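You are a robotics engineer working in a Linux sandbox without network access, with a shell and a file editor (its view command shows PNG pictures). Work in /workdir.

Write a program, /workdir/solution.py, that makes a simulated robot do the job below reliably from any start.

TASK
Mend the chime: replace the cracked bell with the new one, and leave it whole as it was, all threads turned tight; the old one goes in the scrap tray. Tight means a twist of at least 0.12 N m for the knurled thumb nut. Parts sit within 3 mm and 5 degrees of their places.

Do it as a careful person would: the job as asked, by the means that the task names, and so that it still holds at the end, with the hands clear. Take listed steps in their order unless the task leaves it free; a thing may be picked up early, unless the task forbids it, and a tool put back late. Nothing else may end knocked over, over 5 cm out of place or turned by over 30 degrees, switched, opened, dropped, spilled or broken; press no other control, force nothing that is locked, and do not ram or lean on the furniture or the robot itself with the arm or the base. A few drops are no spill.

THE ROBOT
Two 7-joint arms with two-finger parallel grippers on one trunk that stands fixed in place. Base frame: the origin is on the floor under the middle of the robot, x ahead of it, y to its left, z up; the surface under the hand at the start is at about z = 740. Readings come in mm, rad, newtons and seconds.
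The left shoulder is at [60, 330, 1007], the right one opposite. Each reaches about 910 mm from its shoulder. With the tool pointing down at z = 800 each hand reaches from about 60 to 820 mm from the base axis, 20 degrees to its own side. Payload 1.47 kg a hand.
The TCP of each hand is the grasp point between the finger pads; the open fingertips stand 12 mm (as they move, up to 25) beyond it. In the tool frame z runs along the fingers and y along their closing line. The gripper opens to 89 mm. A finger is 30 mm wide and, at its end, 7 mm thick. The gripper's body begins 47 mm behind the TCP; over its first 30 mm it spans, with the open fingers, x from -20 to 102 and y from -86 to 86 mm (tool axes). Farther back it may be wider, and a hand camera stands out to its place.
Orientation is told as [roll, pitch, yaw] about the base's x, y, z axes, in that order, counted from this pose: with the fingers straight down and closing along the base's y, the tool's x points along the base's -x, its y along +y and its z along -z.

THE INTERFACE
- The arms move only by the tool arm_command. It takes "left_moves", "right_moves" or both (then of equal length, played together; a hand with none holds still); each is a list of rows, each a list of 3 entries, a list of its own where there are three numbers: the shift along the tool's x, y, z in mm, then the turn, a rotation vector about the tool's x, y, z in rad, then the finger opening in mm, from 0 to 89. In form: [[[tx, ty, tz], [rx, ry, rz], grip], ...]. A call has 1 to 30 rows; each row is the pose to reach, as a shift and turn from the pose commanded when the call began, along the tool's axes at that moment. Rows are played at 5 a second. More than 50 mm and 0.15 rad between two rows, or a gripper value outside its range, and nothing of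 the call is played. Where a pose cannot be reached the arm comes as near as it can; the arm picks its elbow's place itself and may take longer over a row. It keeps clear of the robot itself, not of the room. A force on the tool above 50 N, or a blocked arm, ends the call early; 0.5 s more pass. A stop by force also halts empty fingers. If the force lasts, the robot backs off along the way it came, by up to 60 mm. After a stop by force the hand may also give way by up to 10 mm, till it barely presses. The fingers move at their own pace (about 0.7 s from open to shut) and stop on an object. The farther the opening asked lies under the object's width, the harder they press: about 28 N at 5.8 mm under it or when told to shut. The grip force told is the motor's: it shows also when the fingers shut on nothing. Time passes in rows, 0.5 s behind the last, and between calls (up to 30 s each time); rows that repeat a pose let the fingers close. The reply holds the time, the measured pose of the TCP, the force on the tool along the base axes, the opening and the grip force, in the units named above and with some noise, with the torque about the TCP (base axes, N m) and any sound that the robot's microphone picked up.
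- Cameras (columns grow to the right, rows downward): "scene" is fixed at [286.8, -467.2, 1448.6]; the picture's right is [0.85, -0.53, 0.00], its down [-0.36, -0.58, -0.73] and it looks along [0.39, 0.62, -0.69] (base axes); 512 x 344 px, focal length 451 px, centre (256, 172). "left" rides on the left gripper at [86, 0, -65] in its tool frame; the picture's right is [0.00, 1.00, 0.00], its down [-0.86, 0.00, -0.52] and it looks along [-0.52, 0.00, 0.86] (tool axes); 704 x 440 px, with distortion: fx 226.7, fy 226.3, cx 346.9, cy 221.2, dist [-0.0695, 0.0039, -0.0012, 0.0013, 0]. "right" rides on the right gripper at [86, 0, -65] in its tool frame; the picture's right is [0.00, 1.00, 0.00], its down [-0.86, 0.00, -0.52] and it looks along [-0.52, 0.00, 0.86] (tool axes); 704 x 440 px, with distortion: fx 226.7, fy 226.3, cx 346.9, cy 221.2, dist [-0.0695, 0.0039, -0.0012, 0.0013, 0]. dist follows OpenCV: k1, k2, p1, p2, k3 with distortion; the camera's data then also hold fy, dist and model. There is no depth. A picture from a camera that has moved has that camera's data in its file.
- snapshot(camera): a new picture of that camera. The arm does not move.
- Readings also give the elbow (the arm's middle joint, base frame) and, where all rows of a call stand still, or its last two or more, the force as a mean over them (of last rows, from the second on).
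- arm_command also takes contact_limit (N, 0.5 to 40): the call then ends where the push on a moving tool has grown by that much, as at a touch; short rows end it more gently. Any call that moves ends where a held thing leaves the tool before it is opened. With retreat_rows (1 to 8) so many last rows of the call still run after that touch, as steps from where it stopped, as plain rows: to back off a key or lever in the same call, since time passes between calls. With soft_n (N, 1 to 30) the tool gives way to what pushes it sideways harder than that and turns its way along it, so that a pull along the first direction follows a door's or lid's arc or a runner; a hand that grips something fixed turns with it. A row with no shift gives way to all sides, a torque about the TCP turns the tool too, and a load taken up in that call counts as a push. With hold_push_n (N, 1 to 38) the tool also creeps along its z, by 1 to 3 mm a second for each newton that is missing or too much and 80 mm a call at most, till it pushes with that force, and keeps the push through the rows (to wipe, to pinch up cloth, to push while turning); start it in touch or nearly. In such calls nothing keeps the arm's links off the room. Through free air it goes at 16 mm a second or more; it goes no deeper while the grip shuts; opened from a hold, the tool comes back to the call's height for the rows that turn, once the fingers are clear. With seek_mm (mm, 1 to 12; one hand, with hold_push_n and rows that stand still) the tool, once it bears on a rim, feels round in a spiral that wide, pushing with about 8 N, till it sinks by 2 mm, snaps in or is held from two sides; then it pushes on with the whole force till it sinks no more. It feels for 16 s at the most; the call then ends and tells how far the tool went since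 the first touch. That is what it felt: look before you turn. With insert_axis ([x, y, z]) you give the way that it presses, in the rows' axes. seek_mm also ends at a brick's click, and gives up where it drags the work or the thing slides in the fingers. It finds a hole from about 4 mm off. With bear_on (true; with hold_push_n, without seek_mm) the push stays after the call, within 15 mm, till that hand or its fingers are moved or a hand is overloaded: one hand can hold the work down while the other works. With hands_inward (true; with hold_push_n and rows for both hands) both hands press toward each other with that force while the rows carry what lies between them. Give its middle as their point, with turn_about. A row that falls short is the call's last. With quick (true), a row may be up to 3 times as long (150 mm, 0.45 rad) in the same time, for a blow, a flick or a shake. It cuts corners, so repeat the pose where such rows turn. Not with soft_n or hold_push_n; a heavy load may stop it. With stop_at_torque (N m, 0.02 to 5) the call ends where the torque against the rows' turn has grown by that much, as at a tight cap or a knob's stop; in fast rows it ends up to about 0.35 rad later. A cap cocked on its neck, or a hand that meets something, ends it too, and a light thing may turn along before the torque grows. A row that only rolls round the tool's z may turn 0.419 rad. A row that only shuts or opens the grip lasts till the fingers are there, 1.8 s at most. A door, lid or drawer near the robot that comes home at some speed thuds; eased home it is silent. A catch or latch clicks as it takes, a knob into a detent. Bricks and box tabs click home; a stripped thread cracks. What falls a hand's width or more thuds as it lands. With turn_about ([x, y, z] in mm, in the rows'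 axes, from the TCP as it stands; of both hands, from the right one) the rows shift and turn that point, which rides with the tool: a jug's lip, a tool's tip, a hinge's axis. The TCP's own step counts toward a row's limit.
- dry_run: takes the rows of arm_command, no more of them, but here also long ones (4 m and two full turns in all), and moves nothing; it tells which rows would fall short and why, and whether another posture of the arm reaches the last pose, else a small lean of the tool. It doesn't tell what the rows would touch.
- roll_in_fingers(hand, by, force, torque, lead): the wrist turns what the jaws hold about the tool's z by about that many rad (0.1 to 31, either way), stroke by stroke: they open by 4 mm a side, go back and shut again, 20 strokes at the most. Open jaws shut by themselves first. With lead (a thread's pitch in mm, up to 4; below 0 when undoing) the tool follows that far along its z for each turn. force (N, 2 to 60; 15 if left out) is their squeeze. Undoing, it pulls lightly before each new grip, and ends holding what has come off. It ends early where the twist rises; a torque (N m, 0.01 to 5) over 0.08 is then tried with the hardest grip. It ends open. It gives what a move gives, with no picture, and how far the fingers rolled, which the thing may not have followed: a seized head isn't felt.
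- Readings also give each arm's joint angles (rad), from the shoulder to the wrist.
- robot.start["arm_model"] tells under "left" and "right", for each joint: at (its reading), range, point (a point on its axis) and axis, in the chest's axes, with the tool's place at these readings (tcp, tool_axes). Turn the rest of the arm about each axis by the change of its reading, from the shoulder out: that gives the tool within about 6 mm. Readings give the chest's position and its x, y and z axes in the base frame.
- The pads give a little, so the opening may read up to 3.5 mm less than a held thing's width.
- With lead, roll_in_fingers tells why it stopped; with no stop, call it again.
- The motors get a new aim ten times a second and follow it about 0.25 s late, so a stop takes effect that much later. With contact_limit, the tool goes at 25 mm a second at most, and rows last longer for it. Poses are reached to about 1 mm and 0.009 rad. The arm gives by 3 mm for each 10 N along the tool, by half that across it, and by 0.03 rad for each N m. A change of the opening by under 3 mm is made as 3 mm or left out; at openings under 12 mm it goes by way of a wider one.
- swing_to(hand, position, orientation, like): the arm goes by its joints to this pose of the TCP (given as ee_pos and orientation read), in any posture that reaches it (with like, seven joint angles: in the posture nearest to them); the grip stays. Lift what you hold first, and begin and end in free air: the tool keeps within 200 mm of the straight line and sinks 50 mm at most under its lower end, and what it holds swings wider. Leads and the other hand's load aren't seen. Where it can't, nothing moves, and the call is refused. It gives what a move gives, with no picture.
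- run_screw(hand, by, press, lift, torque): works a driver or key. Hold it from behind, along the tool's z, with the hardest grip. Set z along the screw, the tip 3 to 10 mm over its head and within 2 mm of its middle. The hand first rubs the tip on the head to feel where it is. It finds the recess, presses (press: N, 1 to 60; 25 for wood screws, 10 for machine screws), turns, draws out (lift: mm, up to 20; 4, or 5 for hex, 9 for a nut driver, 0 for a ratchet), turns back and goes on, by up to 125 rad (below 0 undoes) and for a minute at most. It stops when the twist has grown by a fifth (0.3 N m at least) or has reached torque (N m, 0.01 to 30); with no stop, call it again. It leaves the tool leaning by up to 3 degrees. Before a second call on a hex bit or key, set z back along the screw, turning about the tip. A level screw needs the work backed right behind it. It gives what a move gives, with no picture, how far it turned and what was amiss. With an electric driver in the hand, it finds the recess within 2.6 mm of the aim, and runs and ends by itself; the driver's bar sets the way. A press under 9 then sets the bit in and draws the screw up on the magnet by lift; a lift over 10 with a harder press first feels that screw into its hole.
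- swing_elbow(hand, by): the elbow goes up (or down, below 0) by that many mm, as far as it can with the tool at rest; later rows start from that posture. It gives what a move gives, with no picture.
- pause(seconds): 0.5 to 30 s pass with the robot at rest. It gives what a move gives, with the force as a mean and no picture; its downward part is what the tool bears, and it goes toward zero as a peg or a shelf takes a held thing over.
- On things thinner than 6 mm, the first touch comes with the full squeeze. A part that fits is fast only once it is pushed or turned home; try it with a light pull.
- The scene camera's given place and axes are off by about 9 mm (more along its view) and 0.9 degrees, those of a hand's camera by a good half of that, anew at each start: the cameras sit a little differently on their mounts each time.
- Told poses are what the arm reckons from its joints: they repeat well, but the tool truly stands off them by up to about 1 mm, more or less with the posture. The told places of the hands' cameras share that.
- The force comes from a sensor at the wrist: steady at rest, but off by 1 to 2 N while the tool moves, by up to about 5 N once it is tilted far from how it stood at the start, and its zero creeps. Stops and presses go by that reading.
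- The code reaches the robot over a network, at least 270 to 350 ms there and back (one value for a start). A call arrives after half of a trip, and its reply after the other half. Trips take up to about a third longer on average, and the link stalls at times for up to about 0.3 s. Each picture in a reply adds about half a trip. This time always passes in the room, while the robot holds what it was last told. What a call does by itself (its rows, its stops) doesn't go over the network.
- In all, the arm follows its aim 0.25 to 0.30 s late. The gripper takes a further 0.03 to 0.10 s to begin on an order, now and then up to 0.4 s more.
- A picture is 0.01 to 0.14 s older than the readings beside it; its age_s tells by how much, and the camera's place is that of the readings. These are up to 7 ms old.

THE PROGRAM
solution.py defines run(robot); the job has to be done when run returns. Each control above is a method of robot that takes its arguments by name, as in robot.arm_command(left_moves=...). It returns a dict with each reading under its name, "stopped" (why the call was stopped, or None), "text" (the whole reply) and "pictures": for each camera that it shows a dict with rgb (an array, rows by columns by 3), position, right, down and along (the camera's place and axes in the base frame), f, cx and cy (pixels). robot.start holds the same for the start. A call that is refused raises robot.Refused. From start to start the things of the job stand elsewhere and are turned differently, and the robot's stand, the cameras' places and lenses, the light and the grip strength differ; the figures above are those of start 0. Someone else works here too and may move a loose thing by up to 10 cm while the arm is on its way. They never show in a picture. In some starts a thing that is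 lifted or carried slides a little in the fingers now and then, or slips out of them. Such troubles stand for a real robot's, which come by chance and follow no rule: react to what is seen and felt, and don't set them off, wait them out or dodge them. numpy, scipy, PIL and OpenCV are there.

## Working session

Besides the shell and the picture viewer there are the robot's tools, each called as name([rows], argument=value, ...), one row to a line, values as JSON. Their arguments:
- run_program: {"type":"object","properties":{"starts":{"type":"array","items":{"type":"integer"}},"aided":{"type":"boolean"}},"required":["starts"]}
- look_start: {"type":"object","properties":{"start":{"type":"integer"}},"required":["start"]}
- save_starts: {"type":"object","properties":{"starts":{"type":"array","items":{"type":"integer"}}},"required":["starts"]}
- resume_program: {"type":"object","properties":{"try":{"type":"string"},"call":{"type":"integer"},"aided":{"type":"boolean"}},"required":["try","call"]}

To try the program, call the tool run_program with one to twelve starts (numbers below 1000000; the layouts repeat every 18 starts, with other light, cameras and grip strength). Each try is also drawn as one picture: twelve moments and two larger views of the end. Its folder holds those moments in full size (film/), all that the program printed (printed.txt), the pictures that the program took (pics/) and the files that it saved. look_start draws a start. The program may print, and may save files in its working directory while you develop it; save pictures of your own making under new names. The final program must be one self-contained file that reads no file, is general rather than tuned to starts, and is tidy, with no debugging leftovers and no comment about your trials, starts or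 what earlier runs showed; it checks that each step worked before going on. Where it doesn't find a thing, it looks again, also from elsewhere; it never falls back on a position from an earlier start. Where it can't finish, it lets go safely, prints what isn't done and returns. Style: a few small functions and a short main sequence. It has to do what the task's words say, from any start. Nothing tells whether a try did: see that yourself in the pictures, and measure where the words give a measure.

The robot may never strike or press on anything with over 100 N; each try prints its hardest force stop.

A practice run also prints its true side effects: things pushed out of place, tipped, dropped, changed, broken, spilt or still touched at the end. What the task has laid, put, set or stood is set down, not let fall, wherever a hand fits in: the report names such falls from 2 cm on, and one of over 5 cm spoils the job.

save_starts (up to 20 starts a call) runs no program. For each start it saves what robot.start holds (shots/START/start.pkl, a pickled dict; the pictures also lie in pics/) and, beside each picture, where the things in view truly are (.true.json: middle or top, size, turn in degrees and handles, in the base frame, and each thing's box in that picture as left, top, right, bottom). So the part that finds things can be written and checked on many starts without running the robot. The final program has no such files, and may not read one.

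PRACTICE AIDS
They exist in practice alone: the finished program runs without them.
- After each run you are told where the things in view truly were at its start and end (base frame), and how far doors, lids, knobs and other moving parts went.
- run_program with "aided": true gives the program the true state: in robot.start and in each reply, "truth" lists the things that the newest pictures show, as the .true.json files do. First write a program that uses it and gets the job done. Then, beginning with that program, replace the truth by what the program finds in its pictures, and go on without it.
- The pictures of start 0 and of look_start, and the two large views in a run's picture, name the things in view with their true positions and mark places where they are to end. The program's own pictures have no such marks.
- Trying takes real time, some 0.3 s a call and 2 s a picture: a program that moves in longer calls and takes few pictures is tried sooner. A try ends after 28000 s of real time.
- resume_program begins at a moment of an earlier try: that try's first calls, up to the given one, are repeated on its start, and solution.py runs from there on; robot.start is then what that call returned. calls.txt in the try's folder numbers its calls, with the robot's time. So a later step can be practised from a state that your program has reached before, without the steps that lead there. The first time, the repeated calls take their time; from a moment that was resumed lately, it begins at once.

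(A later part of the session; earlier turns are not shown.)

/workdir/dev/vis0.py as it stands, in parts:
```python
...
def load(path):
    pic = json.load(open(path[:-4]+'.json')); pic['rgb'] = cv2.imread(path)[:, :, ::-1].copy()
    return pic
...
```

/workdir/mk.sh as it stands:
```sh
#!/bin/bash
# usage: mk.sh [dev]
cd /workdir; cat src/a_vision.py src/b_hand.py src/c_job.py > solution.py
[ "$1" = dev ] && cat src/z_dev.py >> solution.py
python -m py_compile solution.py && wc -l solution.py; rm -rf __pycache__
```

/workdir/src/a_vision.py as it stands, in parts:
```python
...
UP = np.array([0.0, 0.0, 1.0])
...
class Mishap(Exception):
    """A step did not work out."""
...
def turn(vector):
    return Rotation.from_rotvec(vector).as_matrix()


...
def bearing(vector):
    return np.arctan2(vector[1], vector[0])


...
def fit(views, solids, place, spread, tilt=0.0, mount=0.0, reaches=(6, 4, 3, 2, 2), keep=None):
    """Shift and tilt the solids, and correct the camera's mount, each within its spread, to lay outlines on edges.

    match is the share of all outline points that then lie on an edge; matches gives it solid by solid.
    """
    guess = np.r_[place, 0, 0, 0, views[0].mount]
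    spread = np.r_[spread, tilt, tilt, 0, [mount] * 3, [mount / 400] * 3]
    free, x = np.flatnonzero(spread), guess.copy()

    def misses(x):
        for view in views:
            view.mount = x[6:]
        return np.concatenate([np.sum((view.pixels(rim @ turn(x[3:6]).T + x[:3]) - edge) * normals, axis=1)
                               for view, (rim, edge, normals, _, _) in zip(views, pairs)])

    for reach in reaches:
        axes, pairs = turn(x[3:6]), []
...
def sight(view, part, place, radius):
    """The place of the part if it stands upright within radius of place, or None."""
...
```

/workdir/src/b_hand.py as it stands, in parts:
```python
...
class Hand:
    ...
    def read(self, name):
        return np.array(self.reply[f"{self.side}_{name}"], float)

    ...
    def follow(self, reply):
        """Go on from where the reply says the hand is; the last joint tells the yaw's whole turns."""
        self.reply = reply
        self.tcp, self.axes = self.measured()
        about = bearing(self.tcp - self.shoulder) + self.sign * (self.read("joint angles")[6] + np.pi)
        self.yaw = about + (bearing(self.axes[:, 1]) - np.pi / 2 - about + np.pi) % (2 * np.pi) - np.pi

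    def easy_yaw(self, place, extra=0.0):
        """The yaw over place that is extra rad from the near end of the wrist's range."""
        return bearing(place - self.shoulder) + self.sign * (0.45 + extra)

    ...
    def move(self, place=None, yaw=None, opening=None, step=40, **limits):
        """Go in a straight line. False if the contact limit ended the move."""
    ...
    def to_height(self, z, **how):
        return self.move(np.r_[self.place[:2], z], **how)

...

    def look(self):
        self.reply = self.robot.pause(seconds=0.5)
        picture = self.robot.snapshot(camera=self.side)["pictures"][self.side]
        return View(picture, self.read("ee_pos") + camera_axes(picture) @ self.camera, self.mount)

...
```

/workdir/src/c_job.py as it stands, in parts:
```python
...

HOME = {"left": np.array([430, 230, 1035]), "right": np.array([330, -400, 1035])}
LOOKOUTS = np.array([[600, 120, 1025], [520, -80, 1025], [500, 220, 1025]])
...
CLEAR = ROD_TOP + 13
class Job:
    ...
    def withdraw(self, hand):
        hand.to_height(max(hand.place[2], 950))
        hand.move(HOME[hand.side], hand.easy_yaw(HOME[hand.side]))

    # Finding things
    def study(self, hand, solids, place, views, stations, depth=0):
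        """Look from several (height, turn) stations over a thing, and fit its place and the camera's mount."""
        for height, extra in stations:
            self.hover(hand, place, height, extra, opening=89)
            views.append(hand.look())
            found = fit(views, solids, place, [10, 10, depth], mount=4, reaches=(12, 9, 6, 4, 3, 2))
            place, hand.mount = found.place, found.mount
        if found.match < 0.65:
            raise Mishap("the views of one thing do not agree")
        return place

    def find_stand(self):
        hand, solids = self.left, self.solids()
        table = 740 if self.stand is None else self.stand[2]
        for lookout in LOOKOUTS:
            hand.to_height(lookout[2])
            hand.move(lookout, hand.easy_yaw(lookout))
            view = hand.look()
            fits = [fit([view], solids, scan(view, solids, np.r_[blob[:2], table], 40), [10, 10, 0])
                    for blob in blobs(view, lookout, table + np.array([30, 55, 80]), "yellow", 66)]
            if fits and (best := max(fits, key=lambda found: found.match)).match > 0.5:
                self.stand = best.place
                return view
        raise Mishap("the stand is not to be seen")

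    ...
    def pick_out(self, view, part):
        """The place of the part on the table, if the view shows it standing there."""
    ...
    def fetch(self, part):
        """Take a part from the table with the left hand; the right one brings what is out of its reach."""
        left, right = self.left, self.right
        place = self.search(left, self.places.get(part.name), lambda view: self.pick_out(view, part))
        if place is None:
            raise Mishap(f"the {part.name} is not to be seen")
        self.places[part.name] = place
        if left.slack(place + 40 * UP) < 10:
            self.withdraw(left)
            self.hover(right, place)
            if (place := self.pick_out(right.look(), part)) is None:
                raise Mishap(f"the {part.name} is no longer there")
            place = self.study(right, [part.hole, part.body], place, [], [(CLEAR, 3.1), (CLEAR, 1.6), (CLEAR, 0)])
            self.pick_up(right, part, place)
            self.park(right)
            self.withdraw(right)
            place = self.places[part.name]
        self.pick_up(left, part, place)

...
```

```bash
cd /workdir && python - <<'E'
import pickle,glob,numpy as np
np.set_printoptions(precision=2,suppress=True,linewidth=200)
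for f in sorted(glob.glob('runs/013_start19/s0*.pkl')):
    n=int(f.split('/')[-1][1:4])
    if n in (1,2,10,20,27,28,29,30,31,32,33,34,37,38):
        r=pickle.load(open(f,'rb'))['reading']
        print(n,'L',np.array(r['left_ee_pos']).round(),np.array(r['left_joint angles']),'| R',np.array(r['right_ee_pos']).round(),np.array(r['right_joint angles']),np.array(r['right_elbow']).round())
s=pickle.load(open(glob.glob('shots/*/start.pkl')[0],'rb'))
print(s['arm_model']['right']['range'], s['arm_model']['left']['range'])
for f in sorted(glob.glob('shots/*/start.pkl'))[:20]:
    s=pickle.load(open(f,'rb')); print(f.split('/')[1], np.array(s['left_ee_pos']).round(), np.array(s['right_ee_pos']).round(), np.array(s['right_joint angles']), np.array(s['chest position']).round())
E
grep -h "study" runs/013_start*/log.txt runs/012_start21/log.txt | grep "fit survey" | awk 'NR%5==0' | cut -c1-250; head -5 runs/013_start19/log.txt | cut -c1-250
```

```text
1 L [ 600.  120. 1050.] [ 0.29  0.36  0.1   1.33 -0.03  1.45 -2.67] | R [ 330. -400. 1060.] [ 0.72 -0.92 -0.6   2.33 -0.47  1.63 -2.14] [ -75. -489. 1219.]
2 L [667. -11. 995.] [ 0.46  0.87  0.14  0.7  -0.11  1.49 -2.65] | R [ 330. -400. 1060.] [ 0.72 -0.92 -0.6   2.33 -0.47  1.63 -2.14] [ -75. -489. 1220.]
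10 L [569.  81. 810.] [-0.01  0.58  0.53  1.81 -0.38  0.85 -2.44] | R [ 330. -400. 1060.] [ 0.72 -0.92 -0.6   2.33 -0.46  1.63 -2.14] [ -75. -488. 1220.]
20 L [670.  -8. 882.] [ 0.28  1.02  0.53  0.82 -0.45  1.39 -2.53] | R [ 330. -400. 1060.] [ 0.72 -0.92 -0.6   2.33 -0.46  1.63 -2.14] [ -75. -488. 1220.]
27 L [ 633. -147.  935.] [ 0.48  0.99  0.53  0.77 -0.48  1.24 -2.54] | R [ 330. -400. 1060.] [ 0.72 -0.92 -0.6   2.33 -0.46  1.63 -2.14] [ -76. -488. 1220.]
28 L [ 429.  230. 1058.] [-0.24 -0.36  0.42  2.11  0.15  1.37 -2.84] | R [ 638. -151.  936.] [ 0.89  0.63 -0.82  1.46  0.47  1.26 -2.97] [ 217. -197. 1223.]
29 L [ 429.  230. 1058.] [-0.24 -0.36  0.42  2.11  0.15  1.37 -2.84] | R [ 630. -151.  936.] [ 1.15  0.91 -1.32  1.46  0.87  1.45 -0.08] [ 205. -134. 1178.]
30 L [ 429.  230. 1058.] [-0.24 -0.36  0.41  2.11  0.15  1.37 -2.84] | R [ 630. -153.  936.] [ 1.07  0.74 -1.1   1.49  0.67  1.33 -1.48] [ 205. -165. 1208.]
31 L [ 429.  230. 1058.] [-0.24 -0.36  0.41  2.11  0.15  1.37 -2.84] | R [ 626. -152.  937.] [ 0.92  0.59 -0.83  1.51  0.45  1.24 -2.96] [ 207. -200. 1231.]
32 L [ 634. -147.  934.] [ 0.47  1.    0.56  0.77 -0.5   1.25 -2.53] | R [ 330. -400. 1060.] [ 0.74 -0.93 -0.61  2.33 -0.48  1.64 -2.13] [ -73. -493. 1217.]
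33 L [ 429.  230. 1057.] [-0.27 -0.37  0.44  2.11  0.15  1.37 -2.84] | R [ 638. -152.  936.] [ 0.93  0.66 -0.88  1.45  0.52  1.28 -2.99] [ 216. -190. 1218.]
34 L [ 429.  230. 1057.] [-0.27 -0.37  0.44  2.11  0.15  1.37 -2.84] | R [601. 177. 936.] [ 1.06  1.12 -0.97  0.69  0.89  1.4   0.16] [ 232. -109. 1108.]
37 L [ 634. -148.  934.] [ 0.47  1.01  0.57  0.76 -0.52  1.25 -2.53] | R [ 330. -400. 1061.] [ 0.96 -1.06 -0.68  2.31 -0.59  1.75 -1.97] [ -48. -542. 1186.]
38 L [ 429.  230. 1057.] [-0.3  -0.38  0.47  2.12  0.17  1.37 -2.85] | R [ 638. -152.  937.] [ 2.68 -0.82 -1.98  1.42 -0.75  1.39 -2.27] [ 286. -389. 1192.]
[[-3.05433, 3.05433], [-2.02458, 2.05949], [-3.05433, 3.05433], [-0.05236, 3.15905], [-3.05433, 3.05433], [-1.65806, 3.10669], [-3.05433, 3.05433]] [[-3.05433, 3.05433], [-2.02458, 2.05949], [-3.05433, 3.05433], [-0.05236, 3.15905], [-3.05433, 3.05433], [-1.65806, 3.10669], [-3.05433, 3.05433]]
0 [ 334.  204. 1158.] [ 449. -114. 1054.] [ 0.62 -0.12 -0.11  1.92 -0.01  1.34 -2.62] [   0.   -0. 1007.]
1 [ 430.  172. 1108.] [ 362. -151. 1083.] [ 1.02 -0.47 -0.37  2.12 -0.17  1.46 -2.44] [  -0.   -0. 1007.]
10 [ 414.  205. 1079.] [ 356. -162. 1137.] [ 1.13 -0.5  -0.43  1.96 -0.2   1.63 -2.41] [  -0.   -0. 1007.]
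11 [ 381.  263. 1129.] [ 444. -132. 1060.] [ 1.   -0.18 -0.47  1.95 -0.09  1.36 -2.59] [  -0.    0. 1007.]
12 [ 388.  254. 1117.] [ 373. -120. 1073.] [ 0.95 -0.36 -0.29  2.08 -0.1   1.41 -2.45] [  -0.    0. 1007.]
13 [ 331.  209. 1157.] [ 363. -147. 1093.] [ 1.02 -0.45 -0.36  2.08 -0.16  1.49 -2.44] [   0.    0. 1007.]
14 [ 394.  242. 1112.] [ 375. -115. 1083.] [ 0.96 -0.35 -0.3   2.04 -0.1   1.44 -2.45] [   0.   -0. 1007.]
15 [ 387.  254. 1077.] [ 375. -114. 1143.] [ 0.98 -0.31 -0.3   1.83 -0.09  1.6  -2.45] [  -0.    0. 1007.]
16 [ 341.  194. 1125.] [ 383.  -83. 1096.] [ 0.76 -0.24 -0.09  1.92 -0.02  1.46 -2.47] [  -0.   -0. 1007.]
17 [ 341.  193. 1157.] [ 378. -103. 1061.] [ 0.94 -0.31 -0.27  2.08 -0.08  1.37 -2.44] [  -0.   -0. 1007.]
2 [ 405.  224. 1096.] [ 381.  -89. 1106.] [ 0.82 -0.25 -0.15  1.9  -0.04  1.49 -2.46] [  -0.    0. 1007.]
3 [ 437.  153. 1124.] [ 426. -182. 1081.] [ 1.43 -0.47 -0.82  2.   -0.34  1.48 -2.44] [   0.    0. 1007.]
4 [ 360.  153. 1127.] [ 366. -139. 1106.] [ 1.02 -0.42 -0.35  2.02 -0.14  1.52 -2.44] [  -0.    0. 1007.]
5 [ 411.  212. 1066.] [ 372. -121. 1096.] [ 1.02 -0.37 -0.35  2.01 -0.12  1.48 -2.43] [   0.   -0. 1007.]
6 [ 424.  187. 1055.] [ 371. -124. 1096.] [ 1.02 -0.38 -0.34  2.02 -0.13  1.48 -2.44] [   0.   -0. 1007.]
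7 [ 415.  206. 1058.] [ 375. -112. 1105.] [ 0.97 -0.33 -0.3   1.96 -0.09  1.5  -2.44] [  -0.   -0. 1007.]
8 [ 422.  190. 1118.] [ 346. -183. 1128.] [ 1.11 -0.57 -0.43  2.04 -0.23  1.63 -2.41] [  -0.   -0. 1007.]
9 [ 392.  246. 1085.] [ 373. -120. 1144.] [ 0.97 -0.33 -0.3   1.85 -0.09  1.61 -2.46] [   0.   -0. 1007.]
[22|40] fit survey>study [670.52  -8.88 742.57] d [-0.09  0.11  2.19] tilt 0.0 m 0.87 [0.89 1.   0.92 0.   0.84 0.   0.76 0.68 0.9  0.99] [ 1.86  3.07  2.68  0.22 -0.09 -0.19]
[22|40] fit survey>study [620.42  41.57 732.35] d [ 0.05  0.   -0.13] tilt 0.0 m 0.86 [0.84 0.97 0.85 0.   0.87 0.   0.74 0.68 0.86 1.  ] [-6.54  0.49 -5.4  -0.06  0.72 -0.27]
[22|41] fit survey>study [720.46  89.89 741.11] d [ 0.1  -0.07 -1.8 ] tilt 0.0 m 0.86 [0.85 0.94 0.91 0.   0.84 0.   0.76 0.71 0.85 0.99] [ 2.52 -1.08  3.73 -0.5  -0.04 -0.46]
[22|40] fit survey>study [670.22  88.9  748.48] d [0.08 0.03 0.17] tilt 0.0 m 0.87 [0.85 0.89 0.92 0.   0.83 0.   0.73 0.74 0.88 1.  ] [ 0.4  -2.44  5.29  0.06 -0.37 -0.82]
[22|40] fit survey>study [670.56  -9.06 738.16] d [-0.    0.02 -0.15] tilt 0.0 m 0.85 [0.79 0.96 0.87 0.   0.84 0.   0.76 0.65 0.89 1.  ] [-2.08 -3.3  -0.45  0.23 -0.56 -0.21]
[1|1] mv r let_go>withdraw>to_height>move [ 437.6 -149.6 1058.2] [0. 0. 0.] F [-0.1  0.   0. ] w 88.8 gf 0.1 el -383
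[2|4] mv r let_go>withdraw>move [ 330.1 -400.2 1059.9] [-0.    0.   -0.71] F [ 0.3  0.1 -0.1] w 88.8 gf 0.0 el -489
[3|5] mv l survey>find_stand>to_height>move [ 374.5  115.9 1050.1] [0. 0. 0.] F [-0.2  0.   0.1] w 88.8 gf 0.0 el 340
[4|7] mv l survey>find_stand>move [ 599.8  120.  1049.6] [-0.01  0.    0.08] F [-0.2 -0.2  0.1] w 88.8 gf 0.1 el 281
[6|9] pic 1 survey>find_stand>look
```

```bash
cd /workdir && python - <<'E'
from PIL import Image
import glob
fs=[glob.glob(f'shots/{k}/pics/*right.png')[0] for k in (1,9)]+[glob.glob(f'shots/{k}/pics/*scene.png')[0] for k in (1,9)]
im=Image.new('RGB',(1408,440+344))
for i,f in enumerate(fs): im.paste(Image.open(f),((i%2)*704,(i//2)*440))
im.save('v/a.png')
E
```

```text
(no output)
```

View /workdir/v/a.png

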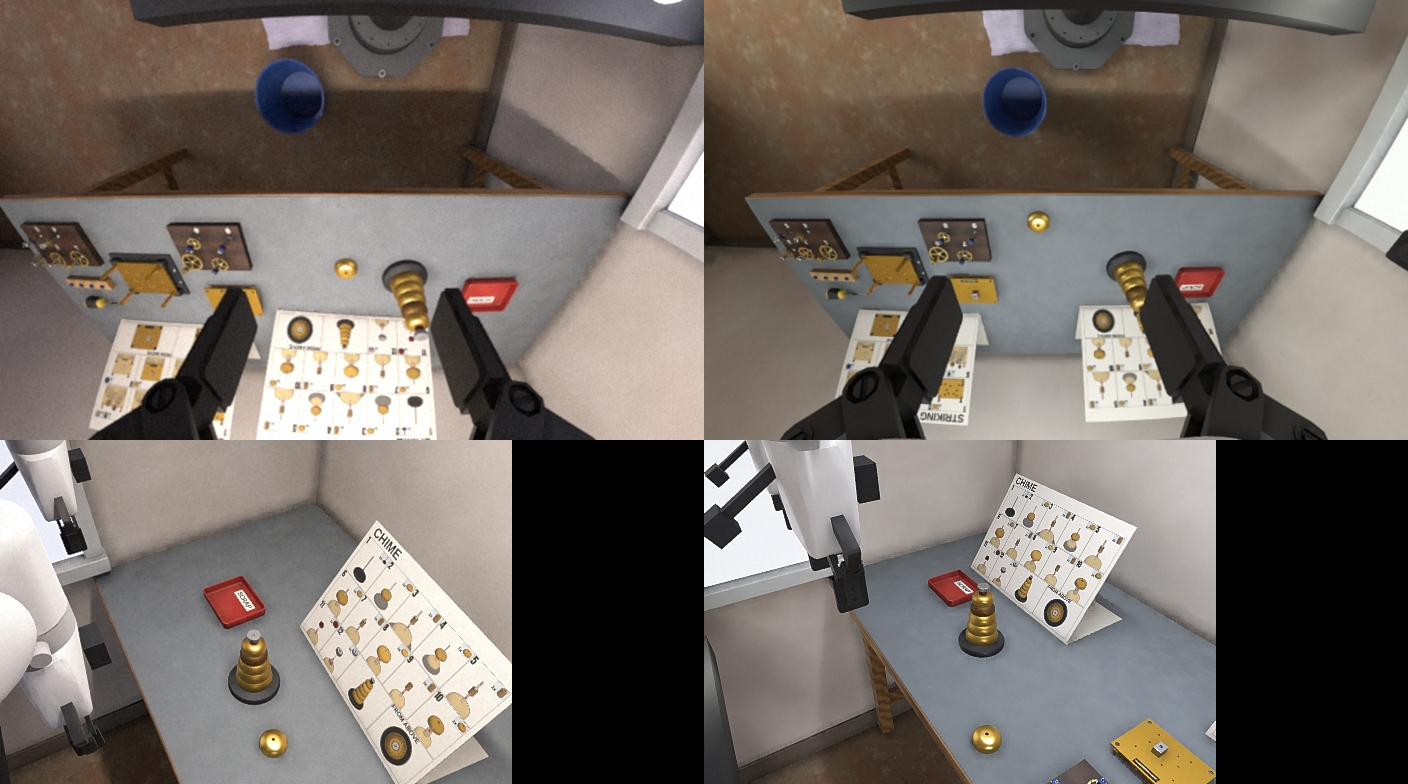

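View /workdir/runs/013_start19/film.png

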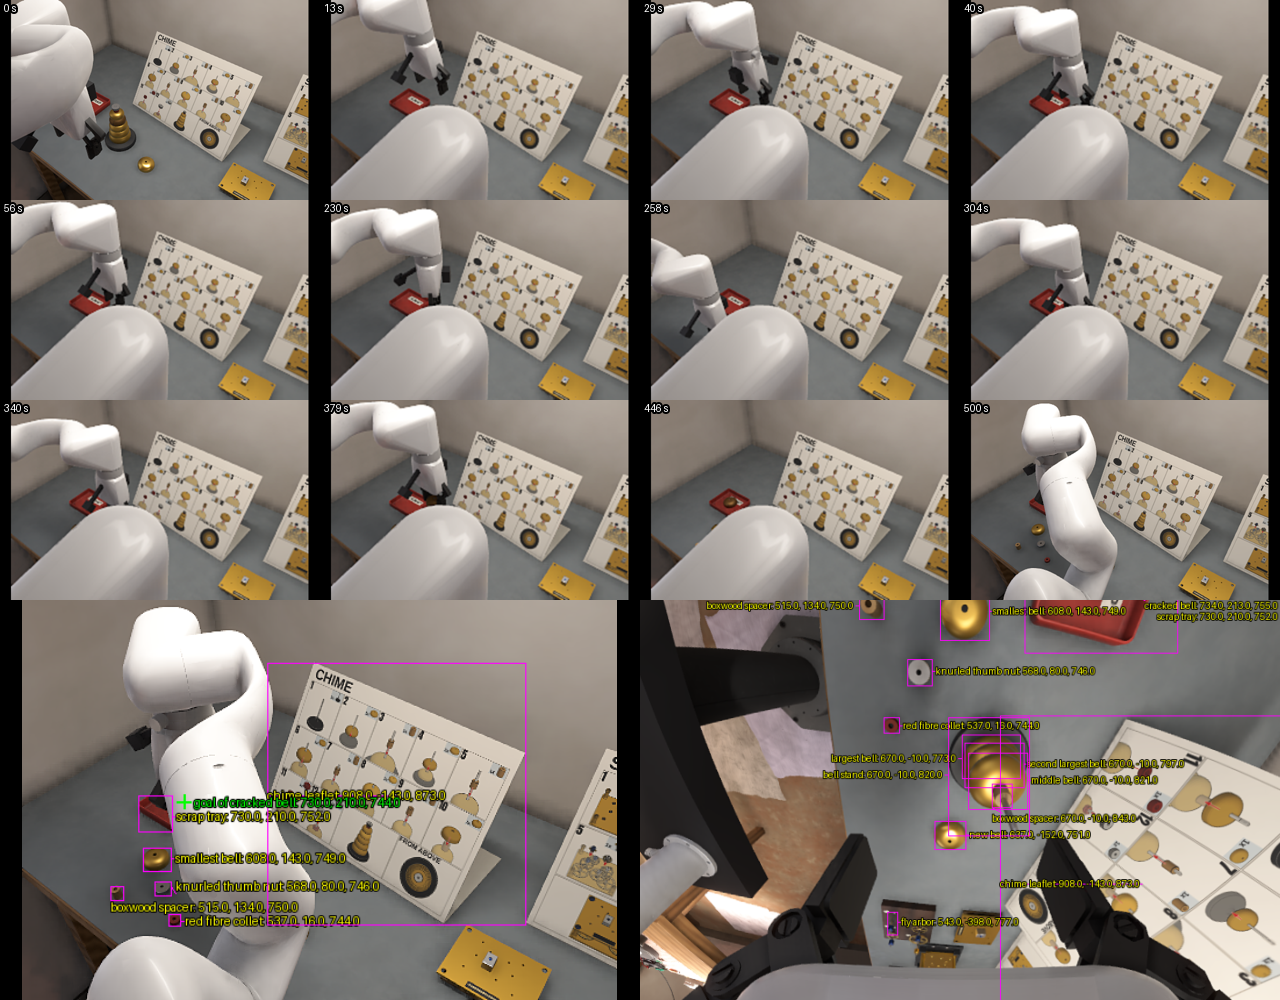

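```bash
cd /workdir && python - <<'E'
p='src/a_vision.py'; s=open(p).read()
s=s.replace("""    guess = np.r_[place, 0, 0, 0, views[0].mount]
    spread = np.r_[spread, tilt, tilt, 0, [mount] * 3, [mount / 400] * 3]
    free, x = np.flatnonzero(spread), guess.copy()
""","""    guess, x = np.r_[place, np.zeros(9)], np.r_[place, 0, 0, 0, views[0].mount]
    spread = np.r_[spread, tilt, tilt, 0, [mount] * 3, [mount / 400] * 3]
    free = np.flatnonzero(spread)
""")
open(p,'w').write(s)
p='src/b_hand.py'; s=open(p).read()
s=s.replace("""    def look(self):
""","""    def swing(self, place):
        \"\"\"Go to place by the joints, ending with the elbow straight up.\"\"\"
        yaw = self.easy_yaw(place)
        joints = [-self.sign * bearing(place - self.shoulder), 0.3, 0, 1.4, 0, 1.45, -2.7]
        self.follow(self.robot.swing_to(hand=self.side, position=(place - turn(yaw * UP) @ self.point).tolist(),
                                        orientation=[0, 0, yaw], like=joints))

    def look(self):
""")
open(p,'w').write(s)
p='src/c_job.py'; s=open(p).read()
s=s.replace('''HOME = {"left": np.array([430, 230, 1035]), "right": np.array([330, -400, 1035])}''','''HOME = {"left": np.array([570, 210, 1035]), "right": np.array([560, -520, 1035])}''')
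s=s.replace("""        hand.to_height(max(hand.place[2], 950))
        hand.move(HOME[hand.side], hand.easy_yaw(HOME[hand.side]))
""","""        if hand.place[2] < 980:
            hand.to_height(990)
        hand.swing(HOME[hand.side])
""")
s=s.replace("""            place, hand.mount = found.place, found.mount
        if found.match < 0.65:
            raise Mishap("the views of one thing do not agree")
        return place
""","""            place = found.place
        if found.match < 0.65:
            raise Mishap("the views of one thing do not agree")
        hand.mount = found.mount
        return place
""")
s=s.replace("""            if (place := self.pick_out(right.look(), part)) is None:
                raise Mishap(f"the {part.name} is no longer there")
            place = self.study(right, [part.hole, part.body], place, [], [(CLEAR, 3.1), (CLEAR, 1.6), (CLEAR, 0)])
""","""            view = right.look()
            if (place := sight(view, part, place, 15)) is None:
                raise Mishap(f"the {part.name} is no longer there")
            place = self.study(right, [part.hole, part.body], place, [view], [(CLEAR, 0.7), (CLEAR, 1.6), (CLEAR, 3.1)])
""")
s=s.replace("""        table = 740 if self.stand is None else self.stand[2]
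        for lookout in LOOKOUTS:
            hand.to_height(lookout[2])
            hand.move(lookout, hand.easy_yaw(lookout))
""","""        table = 740 if self.stand is None else self.stand[2]
        self.withdraw(hand)
        for lookout in LOOKOUTS:
            hand.move(lookout, hand.easy_yaw(lookout))
""")
open(p,'w').write(s)
E
./mk.sh dev
```

```text
689 solution.py
```

run_program(starts=[19,39,44,46], aided=true)

```text
start 19: the program ran to its end; ended at 923 s after 389 calls; force stops 0; side effects: none; picture: runs/014_start19/film.png
truly, at the start (base frame, mm): largest bell middle [670.0, -10.0, 773.0], turned -90.0 degrees; second largest bell middle [670.0, -10.0, 797.0], turned -90.0 degrees; middle bell middle [670.0, -10.0, 821.0], turned -90.0 degrees; new bell middle [637.0, -152.0, 751.0], turned 98.0 degrees; smallest bell middle [670.0, -10.0, 869.0], turned -90.0 degrees; red fibre collet middle [670.0, -10.0, 883.0], turned -90.0 degrees; knurled thumb nut middle [670.0, -10.0, 893.0], turned -90.0 degrees; cracked bell middle [670.0, -10.0, 845.0], turned -90.0 degrees; scrap top [730.0, 210.0, 744.0], turned -90.0 degrees; fly arbor middle [543.0, -398.0, 777.0], turned -90.0 degrees; bell stand middle [670.0, -10.0, 820.0], turned -90.0 degrees; pin wheel middle [605.0, -433.0, 777.0], turned -90.0 degrees; warning wheel middle [543.0, -468.0, 777.0], turned -90.0 degrees
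truly, at the end (base frame, mm): largest bell middle [670.0, -10.0, 773.0], turned -90.0 degrees; second largest bell middle [670.0, -10.0, 797.0], turned -90.0 degrees; middle bell middle [670.0, -10.0, 821.0], turned -90.0 degrees; new bell middle [670.0, -10.0, 845.0], turned 119.0 degrees; smallest bell middle [670.0, -10.0, 869.0], turned -90.0 degrees; red fibre collet middle [670.0, -10.0, 882.0], turned -50.0 degrees; knurled thumb nut middle [670.0, -10.0, 893.0], turned 36.0 degrees; cracked bell middle [733.0, 210.0, 755.0], turned -71.0 degrees; scrap top [730.0, 210.0, 744.0], turned -90.0 degrees; warning wheel middle [543.0, -468.0, 777.0], turned -90.0 degrees; great wheel middle [605.0, -503.0, 777.0], turned -90.0 degrees; pin wheel middle [605.0, -433.0, 777.0], turned -90.0 degrees; fly arbor middle [543.0, -398.0, 777.0], turned -90.0 degrees; strike train block middle [575.0, -455.0, 748.0], turned -90.0 degrees; front plate with pillars middle [670.0, -660.0, 782.0], turned -90.0 degrees; scrap tray middle [730.0, 210.0, 752.0], turned -90.0 degrees

start 39: the program ran to its end; ended at 886 s after 350 calls; force stops 0; side effects: none; picture: runs/014_start39/film.png
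truly, at the start (base frame, mm): largest bell middle [670.0, -10.0, 773.0], turned -90.0 degrees; second largest bell middle [670.0, -10.0, 797.0], turned -90.0 degrees; middle bell middle [670.0, -10.0, 821.0], turned -90.0 degrees; new bell middle [584.0, -142.0, 751.0], turned -175.0 degrees; smallest bell middle [670.0, -10.0, 869.0], turned -90.0 degrees; red fibre collet middle [670.0, -10.0, 883.0], turned -90.0 degrees; knurled thumb nut middle [670.0, -10.0, 893.0], turned -90.0 degrees; cracked bell middle [670.0, -10.0, 845.0], turned -90.0 degrees; scrap top [730.0, 210.0, 744.0], turned -90.0 degrees
truly, at the end (base frame, mm): largest bell middle [670.0, -10.0, 773.0], turned -90.0 degrees; second largest bell middle [670.0, -10.0, 797.0], turned -90.0 degrees; middle bell middle [670.0, -10.0, 821.0], turned -90.0 degrees; new bell middle [670.0, -10.0, 845.0], turned -163.0 degrees; smallest bell middle [670.0, -10.0, 869.0], turned -89.0 degrees; red fibre collet middle [670.0, -10.0, 882.0], turned -89.0 degrees; knurled thumb nut middle [670.0, -10.0, 893.0], turned 36.0 degrees; cracked bell middle [733.0, 212.0, 755.0], turned -71.0 degrees; scrap top [730.0, 210.0, 744.0], turned -90.0 degrees; warning wheel middle [543.0, -468.0, 777.0], turned -90.0 degrees; great wheel middle [605.0, -503.0, 777.0], turned -90.0 degrees; pin wheel middle [605.0, -433.0, 777.0], turned -90.0 degrees; fly arbor middle [543.0, -398.0, 777.0], turned -90.0 degrees; strike train block middle [575.0, -455.0, 748.0], turned -90.0 degrees; front plate with pillars middle [670.0, -660.0, 782.0], turned -90.0 degrees; scrap tray middle [730.0, 210.0, 752.0], turned -90.0 degrees

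start 44: the program ran to its end; ended at 689 s after 311 calls; force stops 0; side effects: none; picture: runs/014_start44/film.png
truly, at the start (base frame, mm): largest bell middle [670.0, -10.0, 773.0], turned -90.0 degrees; second largest bell middle [670.0, -10.0, 797.0], turned -90.0 degrees; middle bell middle [670.0, -10.0, 821.0], turned -90.0 degrees; new bell middle [638.0, -199.0, 751.0], turned 130.0 degrees; smallest bell middle [670.0, -10.0, 869.0], turned -90.0 degrees; red fibre collet middle [670.0, -10.0, 883.0], turned -90.0 degrees; knurled thumb nut middle [670.0, -10.0, 893.0], turned -90.0 degrees; cracked bell middle [670.0, -10.0, 845.0], turned -90.0 degrees; scrap top [730.0, 210.0, 744.0], turned -90.0 degrees
truly, at the end (base frame, mm): largest bell middle [670.0, -10.0, 773.0], turned -90.0 degrees; second largest bell middle [670.0, -10.0, 797.0], turned -90.0 degrees; middle bell middle [670.0, -10.0, 821.0], turned -90.0 degrees; boxwood spacer middle [670.0, -10.0, 843.0], turned -90.0 degrees; new bell middle [638.0, -199.0, 751.0], turned 130.0 degrees; boxwood spacer middle [515.0, 134.0, 750.0], turned -83.0 degrees; smallest bell middle [599.0, 148.0, 749.0], turned -79.0 degrees; red fibre collet middle [519.0, 30.0, 744.0], turned -93.0 degrees; knurled thumb nut middle [569.0, 80.0, 746.0], turned 105.0 degrees; cracked bell middle [733.0, 213.0, 755.0], turned -70.0 degrees; scrap top [730.0, 210.0, 744.0], turned -90.0 degrees; bell stand middle [670.0, -10.0, 820.0], turned -90.0 degrees; fly arbor middle [543.0, -398.0, 777.0], turned -90.0 degrees; pin wheel middle [605.0, -433.0, 777.0], turned -90.0 degrees; chime leaflet middle [890.0, -96.0, 873.0], turned -91.0 degrees; strike train block middle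 [575.0, -455.0, 748.0], turned -90.0 degrees
[165|451] mishap: the new bell is no longer there
[194|499] mishap: the new bell is no longer there
[223|546] mishap: the new bell is no longer there
[252|591] mishap: the new bell is no longer there
[281|638] mishap: the new bell is no longer there
[310|687] mishap: the new bell is no longer there
The chime is not mended: the new bell is no longer there.

start 46: the program ran to its end; ended at 1039 s after 453 calls; force stops 0; side effects: none; picture: runs/014_start46/film.png
truly, at the start (base frame, mm): largest bell middle [670.0, -10.0, 773.0], turned -90.0 degrees; second largest bell middle [670.0, -10.0, 797.0], turned -90.0 degrees; middle bell middle [670.0, -10.0, 821.0], turned -90.0 degrees; new bell middle [606.0, -181.0, 751.0], turned -55.0 degrees; smallest bell middle [670.0, -10.0, 869.0], turned -90.0 degrees; red fibre collet middle [670.0, -10.0, 883.0], turned -90.0 degrees; knurled thumb nut middle [670.0, -10.0, 893.0], turned -90.0 degrees; cracked bell middle [670.0, -10.0, 845.0], turned -90.0 degrees; scrap top [730.0, 210.0, 744.0], turned -90.0 degrees
truly, at the end (base frame, mm): largest bell middle [670.0, -10.0, 773.0], turned -90.0 degrees; second largest bell middle [670.0, -10.0, 797.0], turned -90.0 degrees; middle bell middle [670.0, -10.0, 821.0], turned -90.0 degrees; new bell middle [670.0, -10.0, 845.0], turned -32.0 degrees; smallest bell middle [670.0, -10.0, 869.0], turned -90.0 degrees; red fibre collet middle [670.0, -10.0, 882.0], turned -88.0 degrees; knurled thumb nut middle [670.0, -10.0, 893.0], turned 35.0 degrees; cracked bell middle [733.0, 211.0, 755.0], turned -71.0 degrees; scrap top [730.0, 210.0, 744.0], turned -90.0 degrees; warning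 wheel middle [543.0, -468.0, 777.0], turned -90.0 degrees; great wheel middle [605.0, -503.0, 777.0], turned -90.0 degrees; pin wheel middle [605.0, -433.0, 777.0], turned -90.0 degrees; fly arbor middle [543.0, -398.0, 777.0], turned -90.0 degrees; strike train block middle [575.0, -455.0, 748.0], turned -90.0 degrees; front plate with pillars middle [670.0, -660.0, 782.0], turned -90.0 degrees; scrap tray middle [730.0, 210.0, 752.0], turned -90.0 degrees
[358|738] mishap: the collet does not go over the rod
```

```bash
cd /workdir; sed -n '/^\[14[0-9]|/,/^\[16[7-9]|/p' runs/014_start44/log.txt | cut -c1-220 | head -50; echo; sed -n '/^\[31[0-9]|/,/^\[36[0-9]|/p' runs/014_start46/log.txt | cut -c1-250 | grep -v "fit.*load_pose" | sed 's/put_on>//' | head -70
```

```text
[141|413] pic 27 put_on>fetch>search>look
[141|413] fit put_on>fetch>search>pick_out>sight [ 637.93 -198.45  739.76] d [ 1.29 -0.88  0.  ] tilt 0.0 m 0.94 [1.   0.91]
[142|416] mv l put_on>fetch>withdraw>swing [ 569.6  210.2 1058.6] [0.   0.   0.22] F [ 0.3 -0.2  0.3] w 66.2 gf 0.0 el 313
[143|419] mv r put_on>fetch>hover>move [ 637.7 -197.7  937.2] [-0.01  0.   -0.23] F [-0.1  0.2  0.2] w 88.8 gf 0.0 el -322
[145|420] pic 28 put_on>fetch>look
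[145|420] fit put_on>fetch>sight [ 644.27 -198.18  739.76] d [-1.91  0.27  0.  ] tilt 0.0 m 0.85 [1.   0.79]
[146|423] mv r put_on>fetch>study>hover>move [ 644.3 -197.3  936.9] [-0.    0.   -0.93] F [-0.4  0.   0.3] w 88.8 gf 0.0 el -313
[148|424] pic 29 put_on>fetch>study>look
[148|424] fit put_on>fetch>study [ 639.92 -198.81  739.76] d [-4.34 -0.64  0.  ] tilt 0.0 m 0.65 [0.68 0.64] [ -0.7   -0.51 -11.36   0.51  -0.16  -0.05]
[149|427] mv r put_on>fetch>study>hover>move [ 640.3 -198.6  937.6] [-0.    0.   -1.82] F [-0.4 -0.1  0.3] w 88.8 gf 0.0 el -302
[151|429] pic 30 put_on>fetch>study>look
[151|429] fit put_on>fetch>study [ 638.83 -199.63  739.76] d [-1.09 -0.82  0.  ] tilt 0.0 m 0.67 [0.73 0.65] [ -1.29   0.07 -14.24   0.65  -0.32  -0.19]
[152|433] mv r put_on>fetch>study>hover>move [ 639.  -199.   936.8] [0.   0.   2.95] F [-0.3 -0.1  0. ] w 88.8 gf 0.0 el -284
[154|434] pic 31 put_on>fetch>study>look
[154|434] fit put_on>fetch>study [ 638.84 -199.75  739.76] d [ 0.01 -0.12  0.  ] tilt 0.0 m 0.69 [0.78 0.65] [ -1.22   0.86 -15.73   0.75  -0.34  -0.18]
[155|439] mv r put_on>fetch>pick_up>hover>move [ 638.9 -199.1  934.5] [ 0.   -0.   -0.63] F [-0.2  0.1  0.1] w 70.7 gf 0.1 el -320
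[156|441] mv r put_on>fetch>pick_up>hover>move [ 638.6 -199.1  934.4] [ 0.   -0.   -0.23] F [-0.4  0.1  0.2] w 70.7 gf 0.1 el -326
[158|442] pic 32 put_on>fetch>pick_up>grasp_yaw>look
[159|444] mv r put_on>fetch>pick_up>hover>move [ 638.6 -199.1  934.4] [ 0.   -0.   -0.23] F [-0.5  0.1  0.2] w 70.7 gf 0.1 el -326
[160|446] mv r put_on>fetch>pick_up>move [ 638.6 -199.   850.7] [ 0.    0.   -0.23] F [-0.4 -0.1  0.4] w 70.7 gf 0.1 el -328
[162|448] pic 33 put_on>fetch>pick_up>look
[162|448] fit put_on>fetch>pick_up>sight [ 644.43 -201.36  739.76] d [-0.41 -0.81  0.  ] tilt 0.0 m 0.49 [0.3  0.55]
[163|450] mv r put_on>fetch>pick_up>move [ 644.1 -201.6  796.2] [ 0.    0.   -0.23] F [-0.1  0.   0.3] w 70.7 gf 0.1 el -324
[165|451] pic 34 put_on>fetch>pick_up>look
[165|451] fit put_on>fetch>pick_up>sight [ 651.65 -199.6   739.76] d [0.82 0.15 0.  ] tilt 0.0 m 0.39 [0.15 0.44]
[165|451] MISHAP put_on>fetch>pick_up>_minit the new bell is no longer there
[166|454] mv r let_go>withdraw>to_height>move [ 644.2 -200.3 1012. ] [ 0.   -0.   -0.23] F [-0.3 -0.1  0.1] w 70.7 gf 0.1 el -321
[167|456] mv r let_go>withdraw>swing [ 560.4 -518.5 1057.2] [ 0.   -0.   -0.81] F [-0.1  0.   0.5] w 70.7 gf 0.0 el -374

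[310|668] mv l fetch>pick_up>move [535.3  14.3 799.5] [ 0.    0.   -0.13] F [-0.5  0.1 -0.4] w 33.8 gf 0.1 el 269
[312|670] pic 68 fetch>pick_up>look
[312|670] fit fetch>pick_up>sight [535.29  14.54 739.86] d [-0.07 -0.07  0.  ] tilt 0.0 m 1.00 [1. 1.]
[313|672] mv l fetch>pick_up>move [535.8  14.5 765.3] [ 0.    0.   -0.13] F [-0.5 -0.1 -0.3] w 33.8 gf 0.1 el 264
[315|674] pic 69 fetch>pick_up>look
[315|674] fit fetch>pick_up>sight [535.78  14.53 739.86] d [ 0.1  -0.02  0.  ] tilt 0.0 m 0.90 [0.9 0.9]
[316|676] mv l fetch>pick_up>settle>move [535.8  14.4 765.5] [ 0.    0.   -0.13] F [-0.6  0.1 -0.4] w 33.8 gf 0.0 el 264
[317|678] mv l fetch>pick_up>grip>shut_on>move [536.1  14.4 765.5] [ 0.    0.   -0.13] F [-0.5  0.1 -0.2] w 18.0 gf 27.4 el 264
[319|679] pic 70 fetch>pick_up>grip>look
[319|679] HOLD collet point [ -0.33   0.   -25.64] [ -0.92  -0.3  -26.06] t1.9 m0.93 [ -1.16  -0.26 -25.64] t0.0 m0.93
[320|682] mv l thread_on>hover>to_height>move [535.9  14.9 938.3] [ 0.    0.   -0.13] F [-0.4  0.  -0.5] w 18.0 gf 27.8 el 282
[321|684] mv l thread_on>hover>move [669.7 -10.2 937.3] [-0.01 -0.01 -0.06] F [-0.6  0.  -0.6] w 18.0 gf 28.2 el 212
[323|685] pic 71 thread_on>look
[323|685] fit thread_on>check_stand [669.87 -10.56 739.86] d [-0.    0.01  0.  ] tilt 0.0 m 0.91 [0.91 0.   0.93 0.   0.84 0.8  0.9  1.  ]
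[323|685] HOLD collet point [ -0.33   0.   -25.64] [ -0.41  -0.26 -26.58] t1.2 m0.98 [ -1.13  -0.24 -25.63] t0.0 m1.00
[324|687] mv l thread_on>settle>move [670.  -10.3 928.7] [-0.01 -0.01 -0.06] F [-0.4 -0.2 -0.5] w 18.0 gf 27.8 el 212
[326|689] pic 72 thread_on>look
[326|689] HOLD collet point [ -0.33   0.   -25.64] [ -0.56  -0.18 -26.44] t1.8 m0.95 [ -1.1   -0.24 -25.64] t0.0 m0.98
[327|692] mv l thread_on>to_height>move [670.4 -10.2 924.1] [-0.01 -0.01 -0.06] F [-0.2  0.3 -0.5] w 18.0 gf 27.8 el 213 stopped in row 12 (left hand): touch
[328|694] mv l thread_on>to_height>move [670.  -10.9 928.7] [ 0.01  0.   -0.06] F [-0.3 -0.1 -0.4] w 18.0 gf 28.2 el 204
[329|695] mv l thread_on>settle>move [671.  -11.2 928.5] [ 0.   -0.01 -0.06] F [-0.4  0.  -0.4] w 18.0 gf 28.2 el 208
[330|696] mv l thread_on>settle>move [671.  -11.2 928.5] [ 0.   -0.01 -0.06] F [-0.4  0.  -0.4] w 18.0 gf 28.2 el 208
[331|698] mv l thread_on>settle>move [671.1 -10.  928.7] [ 0.   -0.01 -0.06] F [-0.5  0.1 -0.6] w 18.0 gf 27.9 el 209
[332|699] mv l thread_on>settle>move [672.  -11.2 928.6] [ 0.   -0.01 -0.06] F [-0.6  0.  -0.7] w 18.0 gf 28.1 el 206
[333|700] mv l thread_on>settle>move [670.9 -10.1 928.6] [ 0.   -0.01 -0.06] F [-0.5  0.1 -0.5] w 18.0 gf 27.8 el 209
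[334|702] mv l thread_on>settle>move [671.  -10.1 928.6] [ 0.   -0.01 -0.06] F [-0.4  0.2 -0.5] w 18.0 gf 27.9 el 209
[336|703] pic 73 thread_on>look
[336|703] HOLD collet point [ -0.33   0.   -25.64] [ -0.74  -0.26 -26.22] t1.7 m0.95 [ -1.08  -0.3  -25.64] t0.0 m1.00
[337|706] mv l thread_on>to_height>move [671.5 -11.  924. ] [ 0.01  0.   -0.06] F [-0.6  0.2 -0.5] w 18.0 gf 27.7 el 205 stopped in row 10 (left hand): touch
[338|708] mv l thread_on>to_height>move [671.2 -11.  928.8] [-0.01 -0.01 -0.06] F [-0.5  0.  -0.5] w 18.0 gf 27.5 el 210
[339|709] mv l thread_on>settle>move [668.6 -10.3 928.4] [-0.01 -0.01 -0.06] F [-0.4  0.  -0.3] w 18.0 gf 27.7 el 214
[341|710] pic 74 thread_on>look
[341|710] HOLD collet point [ -0.33   0.   -25.64] [ -0.55  -0.3  -26.47] t1.5 m0.88 [ -1.1   -0.29 -25.64] t0.0 m0.93
[342|714] mv l thread_on>to_height>move [669.7 -10.2 924.8] [-0.01 -0.01 -0.06] F [0.4 0.2 0.9] w 18.0 gf 27.6 el 215 stopped in row 11 (left hand): touch
[343|716] mv l thread_on>to_height>move [668.8 -10.5 928. ] [ 0.01  0.01 -0.06] F [-0.5  0.1 -0.5] w 18.0 gf 28.0 el 207
[344|717] mv l thread_on>settle>move [669.3  -9.3 928.2] [ 0.    0.   -0.06] F [-0.5 -0.1 -0.6] w 18.0 gf 28.2 el 208
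[345|718] mv l thread_on>settle>move [670.1  -9.7 928.5] [ 0.    0.   -0.06] F [-0.4  0.  -0.4] w 18.0 gf 27.5 el 205
[346|719] mv l thread_on>settle>move [670.1  -9.7 928.5] [ 0.    0.01 -0.06] F [-0.5  0.  -0.5] w 18.0 gf 28.3 el 205
[347|721] mv l thread_on>settle>move [671.1  -9.7 928.2] [ 0.   -0.   -0.06] F [-0.6  0.1 -0.5] w 18.0 gf 27.7 el 209
[348|722] mv l thread_on>settle>move [670.1  -9.3 928.9] [ 0.   -0.   -0.06] F [-0.6  0.  -0.5] w 18.0 gf 27.8 el 211
[350|724] pic 75 thread_on>look
[350|724] HOLD collet point [ -0.33   0.   -25.64] [ -0.53  -0.3  -26.42] t1.8 m1.00 [ -1.02  -0.33 -25.64] t0.0 m1.00
[351|727] mv l thread_on>to_height>move [670.5  -9.6 924.6] [ 0.    0.   -0.06] F [ 0.1 -0.3 -0.2] w 18.0 gf 27.7 el 207 stopped in row 12 (left hand): touch
[352|729] mv l thread_on>to_height>move [669.7  -9.3 928.2] [-0.01 -0.   -0.06] F [-0.5  0.  -0.6] w 18.0 gf 27.4 el 213
[353|730] mv l thread_on>settle>move [669.5 -11.1 928.4] [-0.01 -0.   -0.06] F [-0.6  0.1 -0.6] w 18.0 gf 27.9 el 211
[354|731] mv l thread_on>settle>move [669.9 -11.7 928.3] [-0.01 -0.   -0.06] F [-0.5  0.1 -0.7] w 18.0 gf 27.9 el 210
[356|733] pic 76 thread_on>look
[356|733] HOLD collet point [ -0.33   0.   -25.64] [ -0.6   -0.23 -26.42] t2.1 m0.93 [ -1.04  -0.26 -25.64] t0.0 m1.00
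[357|736] mv l thread_on>to_height>move [670.5 -11.1 924.7] [-0.01 -0.   -0.06] F [-0.4  0.5  0. ] w 18.0 gf 28.0 el 211 stopped in row 11 (left hand): touch
[358|738] mv l thread_on>to_height>move [669.9 -12.6 928.2] [ 0.   -0.   -0.06] F [-0.4  0.1 -0.5] w 18.0 gf 28.0 el 206
[358|738] MISHAP thread_on>_minit the collet does not go over the rod
[359|739] mv l let_go>park>hover>to_height>move [669.5 -12.2 938.4] [ 0.   -0.01 -0.06] F [-0.6  0.1 -0.5] w 18.0 gf 27.7 el 206
[360|741] mv l let_go>park>hover>move [569.7  78.9 938.4] [ 0.    0.01 -0.01] F [-0.5  0.  -0.5] w 18.0 gf 27.7 el 299
```

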